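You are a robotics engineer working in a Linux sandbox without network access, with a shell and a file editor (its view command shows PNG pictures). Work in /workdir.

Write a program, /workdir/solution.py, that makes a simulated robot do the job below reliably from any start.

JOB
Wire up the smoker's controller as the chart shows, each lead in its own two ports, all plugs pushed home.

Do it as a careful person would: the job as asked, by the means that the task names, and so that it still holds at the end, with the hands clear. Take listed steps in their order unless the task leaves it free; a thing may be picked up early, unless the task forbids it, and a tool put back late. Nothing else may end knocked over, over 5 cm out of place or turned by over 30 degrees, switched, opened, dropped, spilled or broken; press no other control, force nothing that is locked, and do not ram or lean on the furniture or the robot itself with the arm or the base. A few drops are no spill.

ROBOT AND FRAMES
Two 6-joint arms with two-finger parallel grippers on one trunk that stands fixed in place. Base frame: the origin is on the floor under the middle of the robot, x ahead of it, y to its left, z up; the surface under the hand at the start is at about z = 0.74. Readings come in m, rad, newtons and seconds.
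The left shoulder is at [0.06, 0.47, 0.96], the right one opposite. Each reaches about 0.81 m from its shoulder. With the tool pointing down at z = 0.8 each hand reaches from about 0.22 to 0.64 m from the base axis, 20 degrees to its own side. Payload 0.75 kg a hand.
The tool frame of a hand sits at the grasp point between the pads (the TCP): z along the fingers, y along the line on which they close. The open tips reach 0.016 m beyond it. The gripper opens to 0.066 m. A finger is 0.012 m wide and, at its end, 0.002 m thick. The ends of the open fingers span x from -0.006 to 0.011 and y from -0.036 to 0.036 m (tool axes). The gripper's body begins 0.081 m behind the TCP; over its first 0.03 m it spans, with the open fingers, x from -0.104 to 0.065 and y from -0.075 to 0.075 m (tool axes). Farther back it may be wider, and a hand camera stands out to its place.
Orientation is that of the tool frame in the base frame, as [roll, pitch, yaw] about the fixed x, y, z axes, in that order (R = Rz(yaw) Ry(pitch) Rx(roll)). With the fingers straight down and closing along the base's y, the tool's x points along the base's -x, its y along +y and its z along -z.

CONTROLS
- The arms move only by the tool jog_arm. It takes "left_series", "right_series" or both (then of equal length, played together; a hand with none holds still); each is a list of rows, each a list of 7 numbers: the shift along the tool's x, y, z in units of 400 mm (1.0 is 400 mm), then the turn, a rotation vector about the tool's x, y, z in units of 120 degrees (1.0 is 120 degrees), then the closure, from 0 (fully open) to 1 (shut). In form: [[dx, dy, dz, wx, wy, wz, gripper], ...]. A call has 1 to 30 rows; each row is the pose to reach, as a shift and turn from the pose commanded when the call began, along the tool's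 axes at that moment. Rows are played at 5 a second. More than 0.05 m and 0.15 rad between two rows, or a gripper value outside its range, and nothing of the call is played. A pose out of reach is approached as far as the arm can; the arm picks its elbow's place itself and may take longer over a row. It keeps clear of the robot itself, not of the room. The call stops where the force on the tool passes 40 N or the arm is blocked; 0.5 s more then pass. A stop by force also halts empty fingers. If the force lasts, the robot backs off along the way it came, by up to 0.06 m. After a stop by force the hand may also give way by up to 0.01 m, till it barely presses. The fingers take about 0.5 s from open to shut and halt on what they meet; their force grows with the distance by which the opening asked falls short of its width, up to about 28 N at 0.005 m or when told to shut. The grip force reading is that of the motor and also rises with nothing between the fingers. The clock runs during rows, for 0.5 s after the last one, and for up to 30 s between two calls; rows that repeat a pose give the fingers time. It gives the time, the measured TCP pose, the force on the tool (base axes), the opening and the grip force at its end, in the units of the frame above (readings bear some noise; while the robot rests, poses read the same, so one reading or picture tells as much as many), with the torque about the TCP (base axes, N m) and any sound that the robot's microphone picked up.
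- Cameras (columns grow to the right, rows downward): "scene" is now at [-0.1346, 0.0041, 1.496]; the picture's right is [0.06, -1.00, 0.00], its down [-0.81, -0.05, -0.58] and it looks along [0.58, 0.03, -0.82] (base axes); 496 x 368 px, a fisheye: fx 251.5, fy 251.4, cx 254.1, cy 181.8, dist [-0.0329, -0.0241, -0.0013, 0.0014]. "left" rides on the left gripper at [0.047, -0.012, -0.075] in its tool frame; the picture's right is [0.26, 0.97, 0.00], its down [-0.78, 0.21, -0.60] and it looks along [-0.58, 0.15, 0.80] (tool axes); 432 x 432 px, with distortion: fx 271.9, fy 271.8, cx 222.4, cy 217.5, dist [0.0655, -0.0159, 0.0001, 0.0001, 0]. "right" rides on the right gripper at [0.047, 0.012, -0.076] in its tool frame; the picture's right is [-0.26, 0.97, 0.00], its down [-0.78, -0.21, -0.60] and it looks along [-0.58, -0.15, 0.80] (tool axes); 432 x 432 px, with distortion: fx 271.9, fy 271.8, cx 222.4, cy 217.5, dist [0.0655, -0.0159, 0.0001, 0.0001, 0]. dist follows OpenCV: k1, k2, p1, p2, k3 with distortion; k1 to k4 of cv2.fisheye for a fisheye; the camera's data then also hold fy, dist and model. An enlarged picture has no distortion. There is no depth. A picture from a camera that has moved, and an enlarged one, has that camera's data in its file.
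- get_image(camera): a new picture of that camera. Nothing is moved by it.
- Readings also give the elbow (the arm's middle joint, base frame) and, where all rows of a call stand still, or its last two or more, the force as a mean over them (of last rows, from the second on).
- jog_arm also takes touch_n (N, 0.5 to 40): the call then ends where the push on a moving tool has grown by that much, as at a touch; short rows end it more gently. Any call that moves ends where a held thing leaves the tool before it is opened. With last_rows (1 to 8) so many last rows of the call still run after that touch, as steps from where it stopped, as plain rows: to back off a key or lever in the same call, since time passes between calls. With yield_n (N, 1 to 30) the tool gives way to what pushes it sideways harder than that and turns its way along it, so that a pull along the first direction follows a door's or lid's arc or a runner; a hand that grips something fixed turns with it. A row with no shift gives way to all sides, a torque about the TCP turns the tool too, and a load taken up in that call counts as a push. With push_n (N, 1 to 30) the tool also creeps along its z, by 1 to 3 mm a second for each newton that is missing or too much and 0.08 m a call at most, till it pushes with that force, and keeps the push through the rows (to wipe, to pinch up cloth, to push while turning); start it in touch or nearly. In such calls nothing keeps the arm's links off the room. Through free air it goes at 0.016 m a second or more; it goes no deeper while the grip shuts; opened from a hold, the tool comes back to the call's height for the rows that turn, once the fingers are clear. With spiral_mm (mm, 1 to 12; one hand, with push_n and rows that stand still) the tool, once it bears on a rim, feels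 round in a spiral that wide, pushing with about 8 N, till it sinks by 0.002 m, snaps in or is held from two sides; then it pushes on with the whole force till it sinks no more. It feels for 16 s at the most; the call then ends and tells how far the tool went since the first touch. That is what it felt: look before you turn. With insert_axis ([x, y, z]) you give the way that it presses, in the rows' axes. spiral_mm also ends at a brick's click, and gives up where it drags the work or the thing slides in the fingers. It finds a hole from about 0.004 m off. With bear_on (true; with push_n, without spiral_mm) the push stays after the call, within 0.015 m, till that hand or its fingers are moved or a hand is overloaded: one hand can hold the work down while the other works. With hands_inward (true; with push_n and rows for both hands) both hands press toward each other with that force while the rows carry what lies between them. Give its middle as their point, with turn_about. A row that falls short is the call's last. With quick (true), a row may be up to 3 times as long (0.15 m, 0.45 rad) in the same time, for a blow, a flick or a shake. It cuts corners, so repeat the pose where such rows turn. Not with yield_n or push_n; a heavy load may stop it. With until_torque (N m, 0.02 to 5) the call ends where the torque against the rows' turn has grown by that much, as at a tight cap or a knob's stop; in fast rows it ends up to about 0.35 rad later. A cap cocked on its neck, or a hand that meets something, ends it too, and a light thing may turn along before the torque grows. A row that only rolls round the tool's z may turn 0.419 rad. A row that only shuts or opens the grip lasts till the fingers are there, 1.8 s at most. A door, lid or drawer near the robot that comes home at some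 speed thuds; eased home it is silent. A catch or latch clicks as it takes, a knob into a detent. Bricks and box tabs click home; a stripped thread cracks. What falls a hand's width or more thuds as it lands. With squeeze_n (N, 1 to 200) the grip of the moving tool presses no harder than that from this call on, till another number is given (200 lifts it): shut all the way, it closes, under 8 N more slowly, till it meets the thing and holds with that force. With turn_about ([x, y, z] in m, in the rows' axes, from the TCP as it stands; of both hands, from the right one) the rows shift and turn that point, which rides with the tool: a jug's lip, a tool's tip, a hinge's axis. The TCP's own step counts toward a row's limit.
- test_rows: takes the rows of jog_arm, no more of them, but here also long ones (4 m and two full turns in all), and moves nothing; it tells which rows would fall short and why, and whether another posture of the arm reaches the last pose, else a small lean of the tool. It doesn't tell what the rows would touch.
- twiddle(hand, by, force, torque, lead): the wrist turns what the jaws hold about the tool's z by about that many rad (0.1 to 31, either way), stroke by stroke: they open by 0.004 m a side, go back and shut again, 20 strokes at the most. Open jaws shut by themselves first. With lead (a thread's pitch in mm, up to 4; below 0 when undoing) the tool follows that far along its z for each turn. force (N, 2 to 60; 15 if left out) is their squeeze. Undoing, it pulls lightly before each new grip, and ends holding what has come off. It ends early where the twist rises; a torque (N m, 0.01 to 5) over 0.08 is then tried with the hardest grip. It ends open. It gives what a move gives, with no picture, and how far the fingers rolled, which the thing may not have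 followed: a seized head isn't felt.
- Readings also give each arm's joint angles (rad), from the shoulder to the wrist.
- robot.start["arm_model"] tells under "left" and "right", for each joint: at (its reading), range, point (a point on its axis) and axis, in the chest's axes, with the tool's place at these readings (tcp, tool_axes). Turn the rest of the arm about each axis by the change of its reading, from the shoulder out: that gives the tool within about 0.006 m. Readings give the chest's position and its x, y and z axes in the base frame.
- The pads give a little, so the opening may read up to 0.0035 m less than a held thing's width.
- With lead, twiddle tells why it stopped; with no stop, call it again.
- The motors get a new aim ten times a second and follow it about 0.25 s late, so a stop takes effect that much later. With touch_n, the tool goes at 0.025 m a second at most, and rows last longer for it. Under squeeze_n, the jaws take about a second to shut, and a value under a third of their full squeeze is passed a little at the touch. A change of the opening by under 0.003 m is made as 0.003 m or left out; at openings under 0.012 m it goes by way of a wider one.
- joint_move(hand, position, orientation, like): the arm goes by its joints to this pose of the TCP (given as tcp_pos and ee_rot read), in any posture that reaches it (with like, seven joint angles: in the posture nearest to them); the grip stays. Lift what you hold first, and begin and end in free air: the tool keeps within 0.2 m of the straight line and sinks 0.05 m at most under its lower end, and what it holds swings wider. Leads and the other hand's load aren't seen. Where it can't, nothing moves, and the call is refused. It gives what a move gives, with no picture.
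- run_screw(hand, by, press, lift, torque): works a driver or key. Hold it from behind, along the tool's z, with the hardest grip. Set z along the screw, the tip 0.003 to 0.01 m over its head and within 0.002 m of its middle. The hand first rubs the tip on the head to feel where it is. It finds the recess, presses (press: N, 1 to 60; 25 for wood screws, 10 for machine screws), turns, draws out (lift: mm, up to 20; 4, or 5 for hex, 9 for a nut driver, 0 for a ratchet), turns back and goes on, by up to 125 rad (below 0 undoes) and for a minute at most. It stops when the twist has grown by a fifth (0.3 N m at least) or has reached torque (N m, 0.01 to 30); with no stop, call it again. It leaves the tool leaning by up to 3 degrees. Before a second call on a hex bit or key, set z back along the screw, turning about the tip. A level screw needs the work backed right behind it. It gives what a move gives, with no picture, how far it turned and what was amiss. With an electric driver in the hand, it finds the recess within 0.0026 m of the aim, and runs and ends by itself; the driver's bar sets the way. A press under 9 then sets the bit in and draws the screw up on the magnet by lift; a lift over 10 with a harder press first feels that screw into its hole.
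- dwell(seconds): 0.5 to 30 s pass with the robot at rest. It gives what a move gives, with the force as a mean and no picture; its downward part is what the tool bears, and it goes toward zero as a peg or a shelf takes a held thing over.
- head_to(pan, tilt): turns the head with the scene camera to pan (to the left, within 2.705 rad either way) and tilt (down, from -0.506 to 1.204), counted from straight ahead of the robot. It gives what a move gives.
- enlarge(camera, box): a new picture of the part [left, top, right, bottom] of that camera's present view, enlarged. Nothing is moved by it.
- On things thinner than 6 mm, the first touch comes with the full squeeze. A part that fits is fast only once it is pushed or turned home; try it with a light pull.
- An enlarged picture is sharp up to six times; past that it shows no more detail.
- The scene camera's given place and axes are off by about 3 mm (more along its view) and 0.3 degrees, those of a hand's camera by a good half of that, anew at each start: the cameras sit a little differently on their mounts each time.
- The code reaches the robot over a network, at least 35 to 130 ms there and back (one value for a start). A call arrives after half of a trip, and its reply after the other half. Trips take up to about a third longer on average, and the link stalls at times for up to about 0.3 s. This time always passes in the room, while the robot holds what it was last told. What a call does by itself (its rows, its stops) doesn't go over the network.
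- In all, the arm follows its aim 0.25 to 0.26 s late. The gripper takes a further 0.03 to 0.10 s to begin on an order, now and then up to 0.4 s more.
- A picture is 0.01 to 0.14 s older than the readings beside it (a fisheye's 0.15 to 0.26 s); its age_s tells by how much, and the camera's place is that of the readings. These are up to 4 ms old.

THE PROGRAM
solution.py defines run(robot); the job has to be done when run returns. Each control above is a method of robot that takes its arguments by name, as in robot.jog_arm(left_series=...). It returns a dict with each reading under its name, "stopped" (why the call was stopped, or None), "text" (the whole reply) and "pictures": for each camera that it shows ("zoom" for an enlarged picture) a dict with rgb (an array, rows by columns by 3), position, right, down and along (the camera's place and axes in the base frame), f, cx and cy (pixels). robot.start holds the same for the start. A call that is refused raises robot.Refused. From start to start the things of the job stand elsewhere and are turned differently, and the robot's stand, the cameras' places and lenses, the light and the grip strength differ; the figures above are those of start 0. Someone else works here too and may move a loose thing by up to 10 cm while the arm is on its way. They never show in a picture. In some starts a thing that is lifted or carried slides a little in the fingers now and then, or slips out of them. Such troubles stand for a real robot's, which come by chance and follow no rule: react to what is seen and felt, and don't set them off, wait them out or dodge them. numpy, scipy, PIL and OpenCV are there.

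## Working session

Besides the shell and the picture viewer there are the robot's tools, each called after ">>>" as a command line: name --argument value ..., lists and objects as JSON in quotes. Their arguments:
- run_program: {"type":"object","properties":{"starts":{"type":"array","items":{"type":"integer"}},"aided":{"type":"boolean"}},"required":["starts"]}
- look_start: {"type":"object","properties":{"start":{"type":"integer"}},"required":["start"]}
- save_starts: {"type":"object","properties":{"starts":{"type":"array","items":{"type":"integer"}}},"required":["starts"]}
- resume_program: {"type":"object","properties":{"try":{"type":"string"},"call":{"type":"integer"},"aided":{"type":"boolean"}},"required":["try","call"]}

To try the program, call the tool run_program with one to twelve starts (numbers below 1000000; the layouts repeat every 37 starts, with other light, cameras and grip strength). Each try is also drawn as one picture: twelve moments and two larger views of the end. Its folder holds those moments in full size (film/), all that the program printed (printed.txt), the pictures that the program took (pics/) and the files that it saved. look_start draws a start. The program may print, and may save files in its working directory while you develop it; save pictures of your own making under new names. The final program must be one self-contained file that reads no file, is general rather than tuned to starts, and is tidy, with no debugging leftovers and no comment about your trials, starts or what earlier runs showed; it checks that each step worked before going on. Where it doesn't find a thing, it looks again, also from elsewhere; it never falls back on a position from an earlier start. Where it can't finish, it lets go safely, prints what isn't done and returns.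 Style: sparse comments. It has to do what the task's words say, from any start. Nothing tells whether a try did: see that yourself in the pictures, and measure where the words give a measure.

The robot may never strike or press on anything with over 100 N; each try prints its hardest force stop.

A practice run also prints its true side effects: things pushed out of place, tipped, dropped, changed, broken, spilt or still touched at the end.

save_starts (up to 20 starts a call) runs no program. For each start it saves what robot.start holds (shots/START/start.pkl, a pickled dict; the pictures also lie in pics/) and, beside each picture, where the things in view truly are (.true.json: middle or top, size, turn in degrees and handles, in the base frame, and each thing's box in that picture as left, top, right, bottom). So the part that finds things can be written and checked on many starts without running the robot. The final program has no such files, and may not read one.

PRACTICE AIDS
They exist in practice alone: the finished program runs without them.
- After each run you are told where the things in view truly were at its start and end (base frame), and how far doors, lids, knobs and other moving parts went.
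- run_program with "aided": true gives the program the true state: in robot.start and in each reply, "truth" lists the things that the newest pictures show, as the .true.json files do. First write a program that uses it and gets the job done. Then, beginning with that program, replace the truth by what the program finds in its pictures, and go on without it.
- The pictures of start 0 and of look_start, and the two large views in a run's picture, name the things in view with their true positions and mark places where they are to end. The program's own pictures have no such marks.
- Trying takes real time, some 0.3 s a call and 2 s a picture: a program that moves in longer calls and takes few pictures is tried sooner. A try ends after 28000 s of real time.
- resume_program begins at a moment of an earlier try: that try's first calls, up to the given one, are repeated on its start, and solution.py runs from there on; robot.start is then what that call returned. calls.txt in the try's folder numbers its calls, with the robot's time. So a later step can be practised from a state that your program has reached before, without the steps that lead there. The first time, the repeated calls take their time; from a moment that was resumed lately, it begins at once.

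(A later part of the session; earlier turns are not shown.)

```bash
cd /workdir; head -c 29000 src/09_job.py
```

```text
# The job

VIEWS = ((15, 38, True, 0.22), (55, 30, True, 0.2), (-15, 35, True, 0.21), (-40, 8, False, 0.2),
         (-30, 28, False, 0.19), (10, 15, False, 0.19), (-85, 35, True, 0.205))
AHEAD = 0.028  # a plug waits this far in front of its port
APPROACHES = (0.018, 0.0, -0.014)  # and comes down this far in front of it, in turn
ENTERED, HOME = 0.0062, 0.0009  # the gap under a plug whose pin is in, and under one that is home


class Job:
    def __init__(self, robot):
        self.robot, self.mishaps = robot, (Trouble, robot.Refused, ValueError, cv2.error)
        self.arms = {hand: Arm(robot, hand) for hand in SIDE}
        self.board = self.room = self.wiring = None
        self.loose, self.strands, self.covered, self.urgency = {}, {}, {}, {}
        self.failures, self.shifts, self.trail, self.sighted = [], [], [], {}
        self.doubted, self.seatings = set(), [0] * len(PORTS)

    def park(self, arm):
        goal = arm.solve(placed(leaning(0, 0, False), np.zeros(3), [0.3, 0.54 * SIDE[arm.hand], 1.04]))
        if np.abs(goal - arm.q).max() > 0.1:
            self.room.travel(arm, goal) if self.room else arm.follow([goal])

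    def scene(self, pts=None, pad=0):
        if pts is None:
            view = self.wide = View(self.robot.get_image(camera='scene')['pictures']['scene'])
            self.white = white_point(view.rgb)
        else:
            view = View(self.robot.enlarge(camera='scene', box=self.wide.box(pts, pad))['pictures']['zoom'])
        view.white = self.white
        if self.board:
            view.T = view.given @ self.board.camera_error
        return view

    def turn_head(self, pan, tilt):
        self.robot.head_to(pan=pan, tilt=tilt)
        self.robot.dwell(seconds=0.5)
        return self.scene()

    def find_board(self):
        for arm in self.arms.values():
            self.park(arm)
        for pan, tilt in ((0, 0.85), (0.15, 0.75), (-0.15, 0.95), (0, 0.65)):
            fit, T = spot_board(self.turn_head(pan, tilt))
            if fit > 0.5:
                try:
                    self.board = Board(T, [self.scene(apply(T, [0.03, y, BOX_TOP]), 44) for y in (0.235, 0, -0.235)])
                except Trouble:
                    continue
                self.wide.T = self.wide.given @ self.board.camera_error
                self.room = Room(self.board)
                return
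        raise Trouble('the board was not found')

    def read_wiring(self):
        for pan, tilt in ((0, 0.85), (0, 0.5), (-0.4, 0.65), (0.4, 0.65)):
            self.turn_head(pan, tilt)
            for y in (0, -0.25, 0.25):
                wide = self.scene(apply(self.board.T, [[0.25, y - 0.33, 0.87], [0.25, y + 0.33, 0.87]]))
                rows = stripes(wide, self.board)
                if len(rows) >= 3:
                    ends = np.array([uv for _, uv in rows])
                    ends += (ends[:, 1:] - ends[:, :1]) * [[-0.25], [0.75]]
                    self.wiring = read_chart(self.scene(wide.eye + wide.rays(ends), 8), self.board)
                if self.wiring:
                    for box, port in self.wiring.values():
                        self.board.pins[port] = self.board.pins[box]
                    return self.turn_head(0, 0.85)
        raise Trouble('the chart could not be read')

    def viewpoint(self, arm, azimuth, tilt, camera_up, distance):
        side = SIDE[arm.hand]
        eye = inv(arm.T) @ arm.camera(arm.q)
        point = apply(eye, unit(arm.lens.sights(arm.lens.size * [0.52, 0.3])) * distance)
        for y in np.arange(0.1, 0.3, 0.02):
            target = apply(self.board.T, [0.02, y * side, BOX_TOP])
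            T = placed(leaning(rad(azimuth) * side, rad(tilt), camera_up), point, target)
            q = arm.solve(T, 0.15)
            if q is not None and q[2] > 0.6 and min(self.room.clearance(arm.hand, T, SPAN)) > (0.03 if arm.sightings else 0.05):
                return q
        return None

    def calibrate(self, arm):
        for spec in VIEWS:
            q = self.viewpoint(arm, *spec)
            if q is None:
                continue
            self.room.travel(arm, q, 0.03 if len(arm.sightings) > 1 else 0.05)
            arm.play([], hold=1)
            view = arm.look()
            if len(arm.sightings) < 2:
                rough_place(view, self.board)
            covariance = locate(view, self.board, (0.02, 0.08), (0.016, 0.006, 0.002), 0.7)
            if covariance is not None:
                arm.learn(view, covariance)
        if len(arm.sightings) < 4:
            raise Trouble(f'the {arm.hand} camera does not find the board')
        say(arm.hand, len(arm.sightings), np.round(np.degrees(arm.fix[:6]), 2), np.round(arm.fix[6:] * 1000, 1))
        self.park(arm)

    def rested(self, view, plug):
        """Raise a plug along the line of sight to whatever it lies on."""
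        known = self.sighted.get(plug.colour)
        if known and norm(view.behind(known.centre, LYING) - plug.centre) < 0.012 and known.axis @ plug.axis > 0.8:
            return known
        for block in [UNIT, *BOXES, BASE]:
            centre = view.behind(plug.centre, block[4] + RADIUS)
            if within(self.board.local(centre), block):
                return Plug(plug.colour, centre, plug.axis, plug.fit - 0.1)
        return plug

    def overview(self):
        front, middle = self.board.T[:2, 3]
        return [self.scene([front - 0.09, middle + y, LYING] + STAR * [0.18, 0.21, 0], 2) for y in (0.4, 0, -0.4)]

    def survey(self, views):
        """Find the loose plugs and the cables on the table."""
        cells = grid(0.17, self.board.T[0, 3] + 0.13, -0.85, 0.85, 0.001, LYING)
        local = self.board.local(cells)
        img = mosaic(views, cells)[0] / views[0].white
        img[within(local, (0.075, 1, -0.39, 0.39))] = 0
        masks = {colour: lead_mask(img, colour) for colour in COLOURS}
        for colour, mask in masks.items():
            standing = [views[0].behind(self.board.ports[i] + UP * BODY / 2, LYING) for i in self.wiring[colour] if i in self.room.seated]
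            self.loose[colour] = [self.rested(views[0], p) for p in spot_plugs(mask, cells, colour)
                                  if all(norm(p.centre - s) > 0.025 for s in standing)][:3]
            self.strands[colour] = cells[(mask > 0.5) & ~within(local, (-0.03, 1, -0.36, 0.36))][::3]
            self.covered[colour] = crossings_under(masks, colour)
        say('survey', *[f'{c[:3]}{self.covered[c]}:' + ','.join(f'{p.centre[0]:.3f}/{p.centre[1]:.3f}/{np.degrees(bearing(p.axis)):.0f}/{p.fit:.2f}' for p in self.loose[c]) for c in COLOURS if self.loose[c]])

    def search(self):
        """Look over the table with the hands' cameras till a move is found."""
        for arm in self.arms.values():
            for x, y in product((-0.2, -0.05), (0.55, 0.3, 0.05)):
                point = apply(arm.mount, [0, 0, 0.3])
                target = [self.board.T[0, 3] + x, y * SIDE[arm.hand], TABLE]
                poses = [arm.solve(placed(leaning(rad(azimuth) * SIDE[arm.hand], rad(tilt), False), point, target), 0.1)
                         for tilt in (-30, -15, 0) for azimuth in (0, -40, 40)]
                if free := [q for q in poses if q is not None and self.room.margin(arm, q, SPAN) > 0.04]:
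                    self.room.travel(arm, free[0])
                    self.survey([arm.look()])
                    if move := self.choose(False):
                        self.park(arm)
                        return move
            self.park(arm)
        return None

    def sight(self, arm, plug, spread):
        """The plug as the hand's camera sees it, if it still is within the spread of where it was."""
        view = arm.look(plug.centre + spread * STAR, 6)
        found, pin = [], self.board.pins[self.wiring[plug.colour][0]]
        for z in np.unique(np.maximum(plug.centre[2] + np.array([-0.02, 0, 0.02, 0.04]), min(plug.centre[2], LYING))):
            middle = view.behind(plug.centre, z)
            cells = grid(-spread, spread, -spread, spread, 0.001, 0) + middle
            img = view.sample(cells, blur(view.rgb, 0.0004 * view.f / norm(middle - view.eye)))[0] / view.white
            found += spot_plugs(lead_mask(img, plug.colour), cells, plug.colour)
        fits = [] if plug.fit < 1 else [fit_plug(view, plug, lambda p: resting(p, pin))]
        if found:
            guess = max(found, key=lambda p: p.fit - 3 * norm((p.centre - plug.centre)[:2]) + 0.1 * p.axis @ plug.axis)
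            propped = Plug(plug.colour, view.behind(guess.centre, guess.centre[2] + 0.006), guess.axis - UP * 0.4)
            fits += [fit_plug(view, start, lambda p: resting(p, pin)) for start in (guess, propped)]
        seen = max(fits, key=lambda p: p.fit - 0.08 * abs(p.axis[2]) + 0.1 * p.axis @ plug.axis, default=None)
        if seen is None or seen.fit < 0.4:
            raise Trouble(f'the {plug.colour} plug is not in plain view where it was')
        say(' sight', len(found), seen.fit, seen.centre, seen.axis)
        return Plug(plug.colour, seen.centre, seen.axis, 1.0)

    def in_hand(self, arm, held):
        """The held plug, in tool axes, as the hand's camera sees it now."""
        if arm.width < 0.004:
            raise Trouble(f'the {held.colour} plug has slipped out')
        view = arm.look(held.moved(arm.T).rims(), 26)
        tool, fits = arm.tool(view.q), []

        def fitted(centre, axis):
            def pinched(p):
                p = p.moved(inv(tool))
                return np.r_[(p.centre - held.centre) / 0.006, (p.axis - axis) / [0.2, 0.05, 0.2]]

            return fit_plug(view, Plug(held.colour, centre, axis).moved(tool), pinched).moved(inv(tool))

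        def likely(p):
            return p.fit - 0.6 * norm(p.axis - held.axis) - 12 * norm(p.centre - held.centre)

        for slide, turn in ((0, 0), (0.005, 0), (-0.005, 0), (0, 0.3), (0, -0.3), (0.01, 0), (-0.01, 0)):
            fits.append(fitted(held.centre + held.axis * slide, ry(turn) @ held.axis))
            if fits[-1].fit > 0.55 and norm(fits[-1].centre - held.centre - held.axis * slide) < 0.002:
                break
        seen = max(fits, key=likely)
        # a lean toward the camera has nearly the outline of the same lean away from it
        line = unit((seen.centre - apply(inv(tool), view.eye)) * [1, 0, 1])
        seen = max(seen, fitted(seen.centre, seen.axis - 2 * line * (seen.axis @ line)), key=likely)
        say(' in hand', len(fits), seen.fit, seen.centre * 1000, np.degrees(np.arcsin(seen.axis[1:])), arm.width)
        if seen.fit < 0.25:
            raise Trouble(f'the {held.colour} plug is not seen in the fingers')
        return seen

    def carry(self, arm, path, step=0.03):
        self.trail += [arm.q] + list(path[:-1])
        arm.follow(path, step)

    def grasp(self, grip):
        arm, plug, planner = grip.arm, grip.plug, Planner(self)
        self.room.travel(arm, arm.reach(shifted(grip_pose(plug, grip.tilt, grip.yaw, grip.flip), UP * 0.08)))
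        arm.fingers(0.04)
        for spread, height in ((0.06, 0.03), (0.036, 0.011), (0.03, 0)):
            self.sighted.pop(plug.colour, None)
            plug = self.sighted[plug.colour] = self.sight(arm, plug, spread)
            if height > 0.02:
                planned, grip = grip, planner.grip(arm, plug, grip.tilt, grip.flip, spare=0.001)
                if grip.cost > planned.cost + 4:
                    raise Trouble(f'the {plug.colour} plug lies otherwise than it seemed')
                arm.closure = 1 - grip.opening / SPAN
            goal = grip_pose(plug, grip.tilt, grip.yaw, grip.flip)
            if planner.crowding(arm, shifted(goal, UP * 0.002), grip.opening - 0.003, -0.002) >= NEVER:
                raise Trouble(f'the {plug.colour} plug has moved')
            if not height:
                arm.settle(shifted(goal, UP * 0.01), 0.002, 2)
            arm.line(shifted(goal, UP * height), 0.02 if height else 0.005)
        arm.settle(goal, 0.0015, 1)
        say(' down', np.degrees([grip.tilt, grip.yaw]), grip.opening, twist(goal, arm.T)[:3] * 1000, arm.reply[arm.hand + '_force'])
        del self.sighted[plug.colour]
        self.pinch(arm, plug.colour, grip.opening)
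        self.carry(arm, arm.slide([np.clip(self.board.T[0, 3] - 0.15 - plug.centre[0], -0.015, 0.015), 0, 0.05]), 0.02)
        return self.in_hand(arm, gripped(plug.colour, grip.tilt, grip.flip))

    def pinch(self, arm, colour, opening):
        arm.fingers(0, 4)
        if not 0.0115 < arm.width < 0.0155:
            arm.fingers(opening)
            raise Trouble(f'the fingers did not shut on the {colour} plug alone')

    def unplug(self, grip):
        """Take a seated plug and draw it out."""
        arm, azimuth, held = grip.arm, grip.yaw, gripped(grip.plug.colour, grip.tilt)
        port = int(norm(self.board.ports - grip.plug.face, axis=1).argmin())
        plug, T = grip.plug, upright(held, azimuth, grip.plug.face)
        self.room.travel(arm, arm.reach(shifted(T, -T[:3, 2] * 0.06)), 0.012)
        arm.fingers(RELEASE + 0.004)
        for back in (0.035, 0.018, 0):
            plug = self.standing(arm, plug, grip.plug.face - UP * 0.001)
            goal = shifted(upright(held, azimuth, plug.face), -T[:3, 2] * back)
            arm.line(goal, 0.01)
        arm.settle(goal, 0.0015, 1)
        self.pinch(arm, plug.colour, RELEASE)
        self.doubted.add(port)
        start = arm.T
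        for force in (8, 12, 16, 20, 24, 24):
            arm.press(shifted(start, UP * (max(arm.T[2, 3] - start[2, 3], 0) + 0.002)), held.centre, UP * force)
            say(' pull', force, twist(start, arm.T)[:3] * 1000, arm.reply[arm.hand + '_force'], arm.width, arm.heard)
            if 'pop' in arm.heard or arm.T[2, 3] > start[2, 3] + 0.009:
                break
        else:
            arm.relax()
            raise Trouble(f'the {plug.colour} plug does not come out')
        del self.room.seated[port]
        self.doubted.discard(port)
        arm.line(shifted(start, UP * 0.03), free=False)
        arm.line(shifted(start, [-AHEAD, 0, 0.042]))
        self.trail = [arm.slide([-0.05, 0, -0.035])[-1], arm.slide([-0.05, 0, 0])[-1]]
        return self.in_hand(arm, held)

    def standing(self, arm, plug, mouth):
        """A seated plug as the hand's camera sees it; its mirror image in the lid is ruled out by the mouth's height."""
        view = arm.look(plug.rims(), 30)

        def erect(p):
            return np.r_[(p.centre - plug.centre) / 0.008, p.axis[:2] / 0.03, max(mouth[2] - 0.0007 - p.face[2], 0) / 0.0001]

        middle, aside = mouth + UP * BODY / 2, view.T[:3, 0] * 0.005
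        starts = [plug.centre, middle, middle + UP * 0.004, middle + UP * 0.009, middle + aside, middle - aside]
        seen = max((fit_plug(view, Plug(plug.colour, start, -UP), erect) for start in starts), key=lambda p: p.fit)
        say(' stands', seen.fit, (seen.face - mouth) * 1000)
        if seen.fit < 0.3:
            raise Trouble(f'the {plug.colour} plug is not seen in its port')
        return seen

    def hover(self, arm, held, port, azimuth):
        """The joints that hold the plug in front of its port, at the azimuth that suits the actual grip."""
        planner = Planner(self)
        cost, azimuth = min((planner.stance(arm, held, port, az) + 6 * (az - azimuth) ** 2, az) for az in AZIMUTHS)
        if cost >= NEVER:
            raise Trouble(f'the {held.colour} plug sits badly in the fingers')
        return arm.reach(upright(held, azimuth, self.board.ports[port] + [-AHEAD, 0, 0.042])), azimuth

    def hoist(self, arm, held):
        """Where to raise a plug so that its lead leaves the table."""
        plug = held.moved(arm.T)
        top = plug.centre - plug.axis * 0.05
        return np.array([np.clip(top[0], 0.3, self.board.T[0, 3] - 0.12), top[1], TABLE + 0.34])

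    def lay_over(self, arm, held, port, azimuth, lay):
        """Lift the lead clear, then lower it so that its free plug comes to lie out from the port."""
        goal, azimuth = self.hover(arm, held, port, azimuth)
        base, out = self.board.ports[port] * [1, 1, 0] + UP * TABLE, heading(lay)
        standing = upright(held, azimuth, np.zeros(3))
        side = np.sign(standing[:3, 1] @ out)

        def raised(toward, lean, swing, reach):
            turned = pose(rotm(np.cross(UP, toward) * rad(lean)) @ rz(rad(swing)), np.zeros(3)) @ standing
            return arm.solve(placed(turned, held.centre, base + out * reach + UP * 0.32))

        def hangs_free(path):
            down = np.array([-arm.tool(q)[2, :3] for q in path])
            behind, aside = down @ np.cross(held.axis, [0, -1, 0]), down[:, 1] * side
            return not np.any((behind > 0.12) & (aside < 0.3 * behind))

        for reach, swing, via, lean in product((0.17, 0.13, 0.09), (0, 20, -20, 40, -40), (None, 45, 0), (30, 20, 45)):
            high = first = raised(out, lean, swing, reach)
            if via is not None:
                first = raised(unit(heading(azimuth) + standing[:3, 1] * side * np.tan(rad(via))), lean, swing, reach)
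            if high is None or first is None:
                continue
            path = arm.sweep(arm.q, held.centre, [(self.hoist(arm, held), 0.5)], first)
            path += [] if via is None else arm.sweep(first, held.centre, [], high)
            descent = arm.sweep(high, held.centre, [(base + out * 0.9 * reach + UP * 0.24, 0.1), (base + out * 0.55 * reach + UP * 0.16, 0.7)], goal)
            if hangs_free(path + descent) and self.room.passable(arm, [arm.q] + path + descent, arm.width, 0.008):
                say(' lay', via, lean, swing, reach, len(path), len(descent))
                self.carry(arm, path)
                self.carry(arm, descent, 0.018)
                return azimuth
        raise Trouble(f'no way was found to carry the {held.colour} lead')

    def bring_over(self, arm, held, port, azimuth):
        """Carry a plug whose other end is in, within the length of its lead."""
        goal, azimuth = self.hover(arm, held, port, azimuth)
        anchor = self.board.ports[sum(self.wiring[held.colour]) - port] + UP * BODY / 2
        longest = max(norm(held.moved(arm.tool(goal)).centre - anchor), 0.25)

        def tethered(point):
            return anchor + (point - anchor) * min(1, longest / norm(point - anchor))

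        here = held.moved(arm.T).centre
        near = tethered(self.board.ports[port] + UP * 0.06 - heading(azimuth / 2) * 0.07)
        for height, share in ((0.13, 0.5), (0.16, 0.5), (0.13, 0.2), (0.16, 0.85), (0.2, 0.3), (0.2, 0.7)):
            turning = tethered((0.8 * here + 0.2 * near) * [1, 1, 0] + UP * (TABLE + height))
            path = arm.sweep(arm.q, held.centre, [(turning, share), (near, 1)], goal)
            if (max(norm(held.moved(arm.tool(q)).centre - anchor) for q in path) < longest + 0.008
                    and self.room.passable(arm, [arm.q] + path, arm.width, 0.008)):
                say(' bring', height, share, len(path))
                self.carry(arm, path, 0.022)
                return azimuth
        raise Trouble(f'no way was found to carry the {held.colour} plug')

    def set_down(self, arm, held, flip):
        """Lay a plug where it can be taken well; a loose lead is lifted clear on the way."""
        cost, T = Planner(self).resting_place(arm, held, flip)
        if cost >= NEVER:
            raise Trouble(f'no place was found for the {held.colour} plug')
        plug, here = held.moved(T), held.moved(arm.T).centre
        if len(self.open_ports(held.colour)) == 2:
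            routes = [[(self.hoist(arm, held), 0.6), (plug.centre - plug.axis * 0.17 + UP * 0.32, 1),
                       (plug.centre - plug.axis * 0.07 + UP * 0.16, 1)]]
        else:
            middle = (here + plug.centre) * [0.5, 0.5, 0] + UP * max(here[2], LYING + 0.05)
            routes = [[(middle + UP * lift, share)] for lift in (0, 0.04, 0.08) for share in (0.5, 0.1, 0.9)]
        for route in routes:
            path = arm.sweep(arm.q, held.centre, route, arm.reach(shifted(T, UP * 0.04)))
            if self.room.passable(arm, [arm.q] + path, arm.width, 0.008):
                say(' set down', cost, plug.centre, plug.axis)
                self.carry(arm, path, 0.022)
                arm.line(shifted(T, UP * 0.001), 0.01)
                arm.fingers(0.03)
                return self.shifts.append(plug)
        raise Trouble(f'no way was found to move the {held.colour} plug')

    def see_mouth(self, arm, port, mouth, reach):
        """The port's place as this arm, in its present posture, has to aim at it; None if it is hidden."""
        view = arm.look(mouth + (reach + 0.006) * STAR, 12)
        radius = (0.00259 if self.board.pins[port] > 0.012 else 0.0036) * (0.986 if port >= 6 else 1.015)
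        fit, seen = find_ring(view, mouth, radius, port >= 6, reach)
        say(' ring', fit, (seen - self.board.ports[port]) * 1000)
        return seen if fit > 0.55 and norm(seen - mouth) < 1.5 * reach else None

    def push(self, arm, held, azimuth, mouth, forces):
        """Push ever harder while the pin sinks; tells whether the plug snapped home."""
        heard, spot, pin = '', mouth, self.board.pins[self.wiring[held.colour][0]]
        face = held.moved(arm.T).face - mouth
        for force in forces:
            arm.press(upright(held, azimuth, spot + UP * max(face[2] - 0.002, 0)), held.centre, -UP * force)
            heard += arm.heard
            before, face = face, held.moved(arm.T).face - mouth
            say('  push', force, face * 1000, arm.reply[arm.hand + '_force'], arm.heard)
            entering = face[2] < (pin - 0.001 if force < 8 else max(ENTERED, before[2] - 0.0012))
            if 'snap' in heard or not entering or face[2] < -0.003 or norm(face[:2]) > 0.004:
                break
            spot = mouth + face * [1, 1, 0]
        arm.relax()
        return 'snap' in heard + arm.heard

    def enter(self, arm, held, port, azimuth):
        """Come in low, under other leads, and dab the pin on the likeliest spots till it goes in."""
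        pin, mouth, seen, stalled = self.board.pins[port], self.board.ports[port], [], False

        def look(reach):
            seen.extend(place for place in [self.see_mouth(arm, port, mouth, reach)] if place is not None)
            return np.mean(seen[-3:], 0) if seen else mouth

        def tip():
            plug = held.moved(arm.T)
            return plug.face + plug.axis * pin - mouth

        def entered():
            return tip()[2] < ENTERED - pin and norm(tip()[:2]) < 0.006

        for aside in (0, 0.015, -0.015):
            if not seen:
                arm.settle(upright(held, azimuth, mouth + [-AHEAD, aside, 0.042]), 0.01, 1)
                mouth = look(0.012)
        ahead = APPROACHES[self.seatings[port] % len(APPROACHES)]
        arm.follow([arm.reach(upright(held, azimuth, mouth + [-ahead, 0, z])) for z in (0.042, pin + 0.007)], 0.02)
        spots = grid(-0.005, 0.005, -0.005, 0.005, 0.0005, 0)
        odds = 1 / (1 + (norm(spots, axis=2) / 0.0015) ** 2) ** 2
        for dab in range(14):
            aim = spots.reshape(-1, 3)[blur(odds, 2).argmax()]
            arm.settle(upright(held, azimuth, mouth + aim + UP * (pin + 0.007)), 0.003, 1)
            if dab % 2 == 0:
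                mouth, held = look(0.008), self.in_hand(arm, held)
            above = upright(held, azimuth, mouth + aim + UP * (pin + 0.003))
            arm.line(above)
            if norm((tip() - aim)[:2]) > 0.0012:
                arm.line(above)
            arm.line(shifted(above, -UP * 0.006), 0.003, free=False)
            say(' dab', aim[:2] * 1000, tip() * 1000)
            if norm((tip() - aim)[:2]) < 0.0022 or tip()[2] < -0.003:
                if self.push(arm, held, azimuth, mouth + aim, (7, 11, 15)):
                    return held, mouth, True
                if entered():
                    held = self.in_hand(arm, held)
                if entered():
                    spot = mouth + tip() * [0.5, 0.5, 0]
                    arm.line(upright(held, azimuth, spot + UP * (pin + tip()[2])), free=False)
                    snapped = self.push(arm, held, azimuth, spot, (12, 16, 20, 24))
                    held = held if snapped else self.in_hand(arm, held)
                    if snapped or entered() and (stalled or tip()[2] < 0.002 - pin):
                        return held, mouth, snapped
                    stalled = True
            odds *= 1 - 0.8 * np.exp(-(norm((spots - tip())[..., :2], axis=2) / 0.0014) ** 4)
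            arm.line(shifted(arm.T, UP * (0.006 - min(tip()[2], 0))), free=False)
        raise Trouble(f'the {held.colour} plug does not enter its port')

    def insert(self, arm, held, port, azimuth):
        held = self.in_hand(arm, held)
        goal, azimuth = self.hover(arm, held, port, azimuth)
        if np.abs(goal - arm.q).max() > 0.1:
            self.carry(arm, arm.sweep(arm.q, held.centre, [], goal), 0.015)
        self.trail.append(arm.q)
        held, mouth, snapped = self.enter(arm, held, port, azimuth)
        self.trail, self.room.seated[port] = [], held.colour
        self.doubted.add(port)
        self.seatings[port] += 1
        plug = held.moved(arm.T)
        arm.fingers(RELEASE)
        plug = self.standing(arm, plug, mouth)
        if not snapped and plug.face[2] - mouth[2] > HOME:
            by_shoulder = Plug(held.colour, PINCH + held.axis * (BODY / 2 + 0.007), held.axis)
            arm.settle(upright(by_shoulder, azimuth, plug.face))
            arm.fingers(0, 4)
            snapped = self.push(arm, by_shoulder, azimuth, plug.face * [1, 1, 0] + UP * mouth[2], (11, 15, 19))
            arm.fingers(RELEASE)
            plug = self.standing(arm, plug, mouth)
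        say(' seated', snapped, (plug.face - mouth) * 1000, plug.axis)
        if plug.face[2] - mouth[2] < HOME + 0.0007 * snapped:
            self.doubted.discard(port)

    def put_back(self, arm):
        """Lay whatever is still held where it came from, by the way it came."""
        trail, self.trail = self.trail, []
        if trail and arm.closure > 0.9 and arm.width > 0.004:
            arm.relax()
            arm.follow(arm.slide(UP * 0.025), 0.015, free=False)
            arm.follow(trail[np.abs(np.array(trail) - arm.q).sum(1).argmin()::-1], 0.022)

    def withdraw(self, arm):
        """Let go and take the hand out of the way; where it catches on a lead, go back and leave another way."""
        with suppress(Trouble):
            self.put_back(arm)
        if arm.closure > 0.9:
            arm.fingers(RELEASE)
        start, back = arm.q, -arm.T[:3, 2]
        for attempt in range(4):
            try:
                if attempt:
                    arm.follow([start], 0.015, free=False)
                ways = [back * 0.07, UP * 0.06, back * [0.09, 0.09, 0], back * 0.03]
                paths = [arm.slide(way) for way in ways[attempt:] + ways[:attempt] if arm.T[2, 3] < 0.9]
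                for path in [path for path in paths if self.room.passable(arm, [arm.q] + path, arm.width, 0.004)][:1]:
                    arm.follow(path, 0.02)
                return self.park(arm)
            except Trouble as trouble:
                print(f'Leaving another way: {trouble}.')
        raise Trouble(f'the {arm.hand} hand does not get clear')

    def setbacks(self, arm, plug, tilt, yaw):
        """What doubt about this plug, and earlier failures with it, add to the cost of a grip."""
        cost = 2 * ramp(plug.fit, 0.8, 0.55) if plug.fit else 0
        for grip in (move.grip for move in self.failures):
            if grip.plug.colour == plug.colour and norm(grip.plug.centre - plug.centre) < 0.012:
                cost += 1 + 2 * (grip.arm is arm and grip.tilt == tilt) + (grip.arm is arm and grip.yaw == yaw)
        return cost

    def refusals(self, arm, port):
        return sum(move.grip.arm is arm and move.port == port for move in self.failures)

    def rank(self):
        """How much harder each lead would get by waiting till all others are in."""
        for colour in self.wiring:
            costs = []
            for others in ({}, {i: c for c in self.wiring if c != colour for i in self.wiring[c]}):
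                self.room.seated = others
                planner = Planner(self)
                costs.append(min(planner.fresh(arm, colour) for arm in self.arms.values()))
            self.urgency[colour] = min(costs[1] - costs[0], 8)
        self.room.seated = {}

    def open_ports(self, colour):
        return [i for i in self.wiring[colour] if i not in self.room.seated]

    def crossings(self, colour):
        """How much this lead, once in, would lie in the way of ports that are still open."""
        low, high = sorted(PORTS[self.wiring[colour], 1])
        return sum(1 if i >= 6 else 0.3 for i, port in enumerate(PORTS) if low < port[1] < high and i not in self.room.seated)

    def choose(self, undo=True):
        planner, moves = Planner(self), []
        for port in self.doubted if undo else ():
            if self.seatings[po
```

```bash
cd /workdir; tail -c +29001 src/09_job.py
```

```text
rt] < 6 and (move := Planner(self).retake(port, len(self.open_ports(self.room.seated[port])) == 1)):
                return move
        for colour, plugs in self.loose.items():
            ports = self.open_ports(colour)
            move = planner.next_step(plugs, ports) if ports else None
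            if len(ports) == 1:
                if undo and price(move) > 12:
                    move = Planner(self).retake(sum(self.wiring[colour]) - ports[0], True) or move
                moves.append(move and move._replace(cost=move.cost - 9))
            elif move:
                extra = 2.5 * min(self.covered[colour], 2) + self.crossings(colour) - self.urgency[colour]
                moves.append(move._replace(cost=move.cost + extra))
        say('options', *[f'{m.grip.plug.colour[:3]}:{m.cost:.1f}' for m in moves if m])
        return cheapest(moves)

    def perform(self, move):
        arm, seated = move.grip.arm, move.grip.plug.axis[2] < -0.99
        say('MOVE', self.robot.n, arm.hand, move.grip.plug.colour, move.grip.plug.centre[:2], 'port', move.port, np.degrees([move.grip.tilt, move.grip.yaw, move.azimuth or 0, (move.lay or np.pi) - np.pi]), move.grip.flip, 'UNPLUG' * int(seated))
        held = self.unplug(move.grip) if seated else self.grasp(move.grip)
        if move.port is None:
            self.set_down(arm, held, move.grip.flip)
        elif move.lay is not None:
            self.insert(arm, held, move.port, self.lay_over(arm, held, move.port, move.azimuth, move.lay))
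        else:
            self.insert(arm, held, move.port, move.azimuth if seated else self.bring_over(arm, held, move.port, move.azimuth))

    def inspect(self):
        """Look whether the seated plugs still stand in their ports, and how deep."""
        report = []  # dev
        for y in (0.235, 0, -0.235):
            ports = [i for i in self.room.seated if abs(PORTS[i, 1] - y) < 0.12]
            view = self.scene(apply(self.board.T, [0, y, BOX_TOP + 0.02]), 40) if ports else None
            for i in ports:
                colour, place = self.room.seated[i], self.board.ports[i] + UP * BODY / 2

                def in_port(p):
                    return np.r_[(p.centre - place) / [0.0001, 0.001, 0.01], p.axis[:2] / 0.02]

                seen = max((fit_plug(view, Plug(colour, place + UP * z, -UP), in_port, (0.002, 0.001, 0.0005))
                            for z in (0, 0.004, 0.008)), key=lambda p: p.fit)
                report.append(f'{i}:{seen.fit:.2f}/{(seen.centre[2] - place[2]) * 1000:.1f}')  # dev
                shown = view.sample(place + grid(-0.004, 0.004, -0.004, 0.004, 0.001, 0), colour_map(view.rgb / view.white, colour))[0]
                if seen.fit < 0.3 and shown.mean() < 0.3:
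                    print(f'The {colour} plug has come out of its port.')
                    del self.room.seated[i]
                    self.doubted.discard(i)
                elif seen.fit > 0.55 and seen.centre[2] - place[2] > 0.0035:
                    self.doubted.add(i)
        say('inspect', *report)

    def wire(self):
        for _ in range(48):
            mark(self)
            self.inspect()
            if len(self.room.seated) == len(PORTS) and not self.doubted:
                return
            self.survey(self.overview())
            move = self.choose() or self.search()
            if move is None:
                raise Trouble('no way was found to take what is left')
            try:
                self.perform(move)
            except self.mishaps as trouble:
                print(f'Trying again: {trouble}.')
                self.failures.append(move)
            self.withdraw(move.grip.arm)
        raise Trouble('too many tries failed')

    def prepare(self):
        self.find_board()
        self.read_wiring()
        for arm in self.arms.values():
            self.calibrate(arm)
        self.rank()
        say(self.board.T[:2, 3], self.wiring, self.board.pins[:6], np.array(list(self.urgency.values())))

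    def let_go(self):
        for arm in self.arms.values():
            with suppress(*self.mishaps):
                if self.room:
                    self.withdraw(arm)
            with suppress(*self.mishaps):
                arm.fingers(max(arm.width, RELEASE))

    def report(self):
        if not self.wiring:
            return print('Not done: no lead is plugged in.')
        for colour, ports in self.wiring.items():
            for port in ports:
                if port not in self.room.seated or port in self.doubted:
                    print(f"Not done: the {colour} plug is not home in {'the controller' if port >= 6 else 'its box'}.")


def run(robot):
    job = Job(robot)
    try:
        job.prepare()
        job.wire()
        print('All six leads are plugged in as the chart shows.')
    except job.mishaps as trouble:
        print(f'Stopping: {trouble}.')
        job.let_go()
        job.report()
```

```bash
cd /workdir; cat src/01_geom.py src/02_view.py src/03_board.py
```

```text
"""Wire the smoker's controller as its chart shows."""
from collections import namedtuple
from contextlib import suppress
from itertools import product

import cv2
import numpy as np
from scipy import ndimage
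from scipy.optimize import least_squares, linear_sum_assignment
from scipy.spatial.transform import Rotation

SIDE = {'left': 1.0, 'right': -1.0}
UP = np.array([0.0, 0.0, 1.0])
STAR = np.array([[1.0, 0, 0], [-1, 0, 0], [0, 1, 0], [0, -1, 0]])
rad = np.radians
norm = np.linalg.norm


class Trouble(Exception):
    pass


# Geometry

def unit(v):
    return np.asarray(v, float) / (norm(v) + 1e-12)


def rx(a):
    c, s = np.cos(a), np.sin(a)
    return np.array([[1, 0, 0], [0, c, -s], [0, s, c]])


def ry(a):
    c, s = np.cos(a), np.sin(a)
    return np.array([[c, 0, s], [0, 1, 0], [-s, 0, c]])


def rz(a):
    c, s = np.cos(a), np.sin(a)
    return np.array([[c, -s, 0], [s, c, 0], [0, 0, 1]])


def rotm(v):
    return cv2.Rodrigues(np.array(v, float))[0]


def rotv(R):
    return Rotation.from_matrix(R).as_rotvec()


def pose(R, p):
    T = np.eye(4)
    T[:3, :3], T[:3, 3] = R, p
    return T


def nudge(x):
    return pose(rotm(x[3:]), x[:3])


def inv(T):
    return pose(T[:3, :3].T, -T[:3, :3].T @ T[:3, 3])


def apply(T, pts):
    return np.asarray(pts, float) @ T[:3, :3].T + T[:3, 3]


def shifted(T, d):
    return pose(T[:3, :3], T[:3, 3] + d)


def twist(A, B):
    return np.r_[B[:3, 3] - A[:3, 3], rotv(B[:3, :3] @ A[:3, :3].T)]


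def heading(a):
    return np.array([np.cos(a), np.sin(a), 0.0])


def bearing(v):
    return np.arctan2(v[1], v[0])


def wrap(a):
    return (a + np.pi) % (2 * np.pi) - np.pi


def across(axis):
    u = unit(np.cross(axis, np.eye(3)[np.argmin(np.abs(axis))]))
    return u, np.cross(axis, u)


def frame(z, x, p):
    z = unit(z)
    x = unit(x - z * np.dot(x, z))
    return pose(np.array([x, np.cross(z, x), z]).T, p)


def grid(x0, x1, y0, y1, step, z):
    """Points of a level plane laid out like a picture taken from above by the robot."""
    X, Y = np.meshgrid(np.arange(x1, x0 - step / 2, -step), np.arange(y1, y0 - step / 2, -step), indexing='ij')
    return np.dstack([X, Y, np.full_like(X, z)])


# Arm kinematics

Q_LOW = np.array([-3.054, -1.815, 0.035, -3.054, -1.832, -3.054])
Q_HIGH = np.array([3.054, 1.221, 3.106, 3.054, 2.199, 3.054])
UPPER, FORE, HAND, CRANK = np.hypot(0.05955, 0.3), 0.3, 0.1998, np.arctan2(0.05955, 0.3)
FLANGE = np.array([[0.0, 0, 1], [0, 1, 0], [-1, 0, 0]])


def shoulder(hand):
    return np.array([0.06, 0.47 * SIDE[hand], 0.96])


def links(hand, q):
    s = -SIDE[hand]
    R = rz(s * q[0]) @ ry(q[1])
    elbow = shoulder(hand) + R @ [0.05955, 0, 0.3]
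    R = R @ ry(q[2] - np.pi / 2)
    wrist = elbow + R[:, 0] * FORE
    R = R @ rx(s * q[3]) @ ry(q[4]) @ rx(s * q[5])
    return elbow, wrist, pose(R @ FLANGE, wrist + R[:, 0] * HAND)


def fk(hand, q):
    return links(hand, q)[2]


def ik(hand, T):
    s = -SIDE[hand]
    w = T[:3, 3] - HAND * T[:3, 2] - shoulder(hand)
    d = norm(w)
    if not 0.14 < d < UPPER + FORE - 1e-4:
        return []
    lean = np.arctan2(np.hypot(w[0], w[1]), w[2]) - np.arccos((d * d + UPPER ** 2 - FORE ** 2) / (2 * d * UPPER))
    bend = np.pi - np.arccos((UPPER ** 2 + FORE ** 2 - d * d) / (2 * UPPER * FORE))
    M = (rz(bearing(w)) @ ry(lean + bend - np.pi / 2)).T @ T[:3, :3] @ FLANGE.T
    return [np.array([s * bearing(w), lean - CRANK, bend + CRANK, s * np.arctan2(k * M[1, 0], -k * M[2, 0]),
                      k * np.arccos(np.clip(M[0, 0], -1, 1)), s * np.arctan2(k * M[0, 1], k * M[0, 2])]) for k in (1, -1)]


def jacobian(hand, q):
    T = fk(hand, q)
    J = np.zeros((6, 6))
    for i in range(6):
        D = fk(hand, q + 1e-5 * np.eye(6)[i])
        W = D[:3, :3] @ T[:3, :3].T
        J[:, i] = np.r_[D[:3, 3] - T[:3, 3], W[2, 1], W[0, 2], W[1, 0]] / 1e-5
    return J


# Pictures

def gray(rgb):
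    return rgb.astype(np.float32) @ np.float32([0.3, 0.5, 0.2])


def blur(img, sigma):
    return cv2.GaussianBlur(np.float32(img), (0, 0), sigma)


def summit(score):
    """The highest value of a map, with its column and row to a fraction of a cell."""
    r, c = np.unravel_index(np.argmax(score), score.shape)
    if not (0 < r < score.shape[0] - 1 and 0 < c < score.shape[1] - 1):
        return 0.0, np.array([c, r], float)
    s = score[r - 1:r + 2, c - 1:c + 2].astype(float)
    mixed = (s[2, 2] + s[0, 0] - s[0, 2] - s[2, 0]) / 4
    H = np.array([[s[1, 0] + s[1, 2] - 2 * s[1, 1] - 1e-9, mixed], [mixed, s[0, 1] + s[2, 1] - 2 * s[1, 1] - 1e-9]])
    step = np.linalg.lstsq(H, [(s[1, 0] - s[1, 2]) / 2, (s[0, 1] - s[2, 1]) / 2], rcond=None)[0]
    return s[1, 1], np.array([c, r]) + np.clip(step, -1, 1)


class View:
    def __init__(self, pic):
        self.rgb = np.ascontiguousarray(pic['rgb'])
        self.size = np.array(self.rgb.shape[1::-1])
        self.given = frame(pic['along'], np.array(pic['right'], float), pic['position'])
        self.T = self.given
        self.K = np.array([[pic['f'], 0, pic['cx']], [0, pic.get('fy', pic['f']), pic['cy']], [0, 0, 1.0]])
        self.f = self.K[0, 0]
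        self.dist = np.zeros(5) if pic.get('dist') is None else np.array(pic['dist'], float)
        self.fish = pic.get('model') == 'fisheye'

    @property
    def eye(self):
        return self.T[:3, 3]

    def project(self, pts, T=None):
        p = apply(inv(self.T if T is None else T), pts)
        xy = p[..., :2] / np.maximum(p[..., 2:], 1e-4)
        r2 = (xy ** 2).sum(-1, keepdims=True)
        if self.fish:
            r = np.sqrt(r2) + 1e-12
            t = np.arctan(r)
            xy = xy * t * (1 + sum(k * t ** (2 * i + 2) for i, k in enumerate(self.dist))) / r
        else:
            r2 = np.minimum(r2, 2.0)
            xy = xy * (1 + self.dist[0] * r2 + self.dist[1] * r2 ** 2)
        return xy * self.K.diagonal()[:2] + self.K[:2, 2]

    def sights(self, uv):
        undo = cv2.fisheye.undistortPoints if self.fish else cv2.undistortPoints
        xy = undo(np.array(uv, float).reshape(-1, 1, 2), self.K, self.dist).reshape(np.shape(uv))
        return np.concatenate([xy, np.ones_like(xy[..., :1])], -1)

    def rays(self, uv):
        d = self.sights(uv) @ self.T[:3, :3].T
        return d / norm(d, axis=-1, keepdims=True)

    def on_plane(self, uv, z):
        d = self.rays(uv)
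        return self.eye + d * (z - self.eye[2]) / np.minimum(d[..., 2:], -1e-3)

    def behind(self, point, z):
        """The place at this height that shows where the point does."""
        return self.eye + (point - self.eye) * (z - self.eye[2]) / (point[2] - self.eye[2])

    def inside(self, uv, border=0):
        return ((uv >= border) & (uv <= self.size - 1 - border)).all(-1)

    def sample(self, pts, img=None):
        uv = np.clip(self.project(pts), -99, 9999).astype(np.float32)
        return cv2.remap(self.rgb if img is None else img, uv, None, cv2.INTER_LINEAR), self.inside(uv)

    def box(self, pts, pad=0):
        """The square part of the picture that holds these points."""
        uv = self.project(np.reshape(pts, (-1, 3)))
        half = min((uv.max(0) - uv.min(0)).max() / 2 + pad, self.size.min() / 2 - 1)
        mid = np.clip((uv.max(0) + uv.min(0)) / 2, half, self.size - 1 - half)
        return [float(v) for v in np.r_[mid - half, mid + half]]


def mosaic(views, pts):
    out, best = np.zeros(pts.shape, np.float32), np.zeros(pts.shape[:2])
    for v in views:
        img, ok = v.sample(pts)
        uv = v.project(pts)
        weight = ok * v.f * (1 + np.minimum(uv, v.size - 1 - uv).min(-1) / 500)
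        out[weight > best] = img[weight > best]
        best = np.maximum(best, weight)
    return out, best > 0


# The board, in its own frame: the origin lies under the middle of the row of box ports

TABLE, PLANK, BOX_TOP, UNIT_TOP = 0.74, 0.758, 0.784, 0.8007
BOX_Y = (0.31, 0.235, 0.16, -0.16, -0.235, -0.31)
PORTS = np.array([[0.0, y, BOX_TOP] for y in BOX_Y] + [[0.0132, 0.035 * (2.5 - i), UNIT_TOP] for i in range(6)])
BOXES = [(-0.02, 0.04, y - 0.03, y + 0.03, BOX_TOP) for y in BOX_Y]
UNIT = (-0.008, 0.101, -0.11, 0.11, UNIT_TOP)
BASE = (-0.029, 0.12, -0.36, 0.36, PLANK)
SHEET = (-0.06, 0.13, -0.37, 0.37, 0.0005)


def within(p, block, pad=0.0):
    x0, x1, y0, y1 = block[:4]
    return (p[..., 0] > x0 - pad) & (p[..., 0] < x1 + pad) & (p[..., 1] > y0 - pad) & (p[..., 1] < y1 + pad)


def spot_board(view):
    """Match six light boxes beside a dark controller; gives the fit and the board's pose."""
    step, best = 0.003, (0.0, None)
    cells = grid(-0.06, 0.066, -0.36, 0.36, step, BOX_TOP)
    light = sum(within(cells, (-0.044, 0.038, y - 0.03, y + 0.03)) for y in BOX_Y)
    pattern = blur(light - 0.6 * within(cells, (-0.032, 0.1, -0.11, 0.11)), 1)
    for yaw in rad(np.arange(-16, 17, 2)):
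        field = grid(0.25, 0.85, -0.7, 0.7, step, BOX_TOP)
        img = view.sample(field @ rz(yaw).T)[0].min(2).astype(np.float32)
        fit, (c, r) = summit(cv2.matchTemplate(img, pattern, cv2.TM_CCOEFF_NORMED))
        if fit > best[0]:
            best = fit, pose(rz(yaw), rz(yaw) @ (field[0, 0] - cells[0, 0] - np.array([r, c, 0]) * step))
    return best


def spot_port(view, place, ringed, reach):
    """Find a port's mouth near its expected place; gives the fit, its pixel and its radius."""
    step = 0.0004
    half = 0.007 + reach
    cells = grid(-half, half, -half, half, step, 0) + place
    img, ok = view.sample(cells, gray(view.rgb))
    r = norm(grid(-0.0068, 0.0068, -0.0068, 0.0068, step, 0), axis=2)
    best = (0.0, None, 0.0)
    for radius in (0.0025, 0.0035) if ok.mean() > 0.8 else ():
        pattern = blur((r > radius) + 3.0 * ringed * (np.abs(r - radius - 0.0004) < 0.0004), 1.3)
        fit, (col, row) = summit(cv2.matchTemplate(img, pattern, cv2.TM_CCOEFF_NORMED))
        if fit > best[0]:
            best = fit, view.project(cells[0, 0] - np.array([row, col, 0]) * step - [0.0068, 0.0068, 0]), radius
    return best


class Board:
    def __init__(self, T, views):
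        """Settle the board's pose and the error of the scene camera on the ports seen in these views."""
        self.T, self.camera_error, self.pins = T, np.eye(4), np.full(len(PORTS), 0.01)
        for reach in (0.01, 0.002):
            seen = []
            for v in views:
                for i, p in enumerate(self.ports):
                    fit, uv, radius = spot_port(v, p, i >= 6, reach)
                    if fit > 0.6:
                        self.pins[i] = 0.014 if radius < 0.003 else 0.01  # narrow ports take the long pins
                        seen.append((v, i, uv))
            if len({i for _, i, _ in seen}) < 9:
                raise Trouble('the ports of the board are not in plain view')

            def misfit(x):
                B, E = T @ pose(rz(x[2]), [x[0], x[1], 0]), nudge(x[3:])
                return np.r_[np.ravel([v.project(apply(B, PORTS[i]), v.given @ E) - uv for v, i, uv in seen]) / 0.3,
                             x[3:] / [0.003, 0.003, 0.005, 0.005, 0.005, 0.005]]

            x = least_squares(misfit, least_squares(misfit, np.zeros(9), x_scale=0.01).x, x_scale=0.01, loss='soft_l1').x
            self.T, self.camera_error = T @ pose(rz(x[2]), [x[0], x[1], 0]), nudge(x[3:])
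            for v in views:
                v.T = v.given @ self.camera_error
        self.sheets = {z: mosaic(views, apply(self.T, grid(*SHEET, z)))[0] for z in (BOX_TOP, UNIT_TOP)}

    @property
    def ports(self):
        return apply(self.T, PORTS)

    def local(self, pts):
        return apply(inv(self.T), pts)

    def paint(self, pts, z):
        uv = (np.array([SHEET[3], SHEET[1]]) - pts[..., 1::-1]) / SHEET[4]
        return cv2.remap(self.sheets[z], np.clip(uv, -99, 9999).astype(np.float32), None, cv2.INTER_LINEAR)
```

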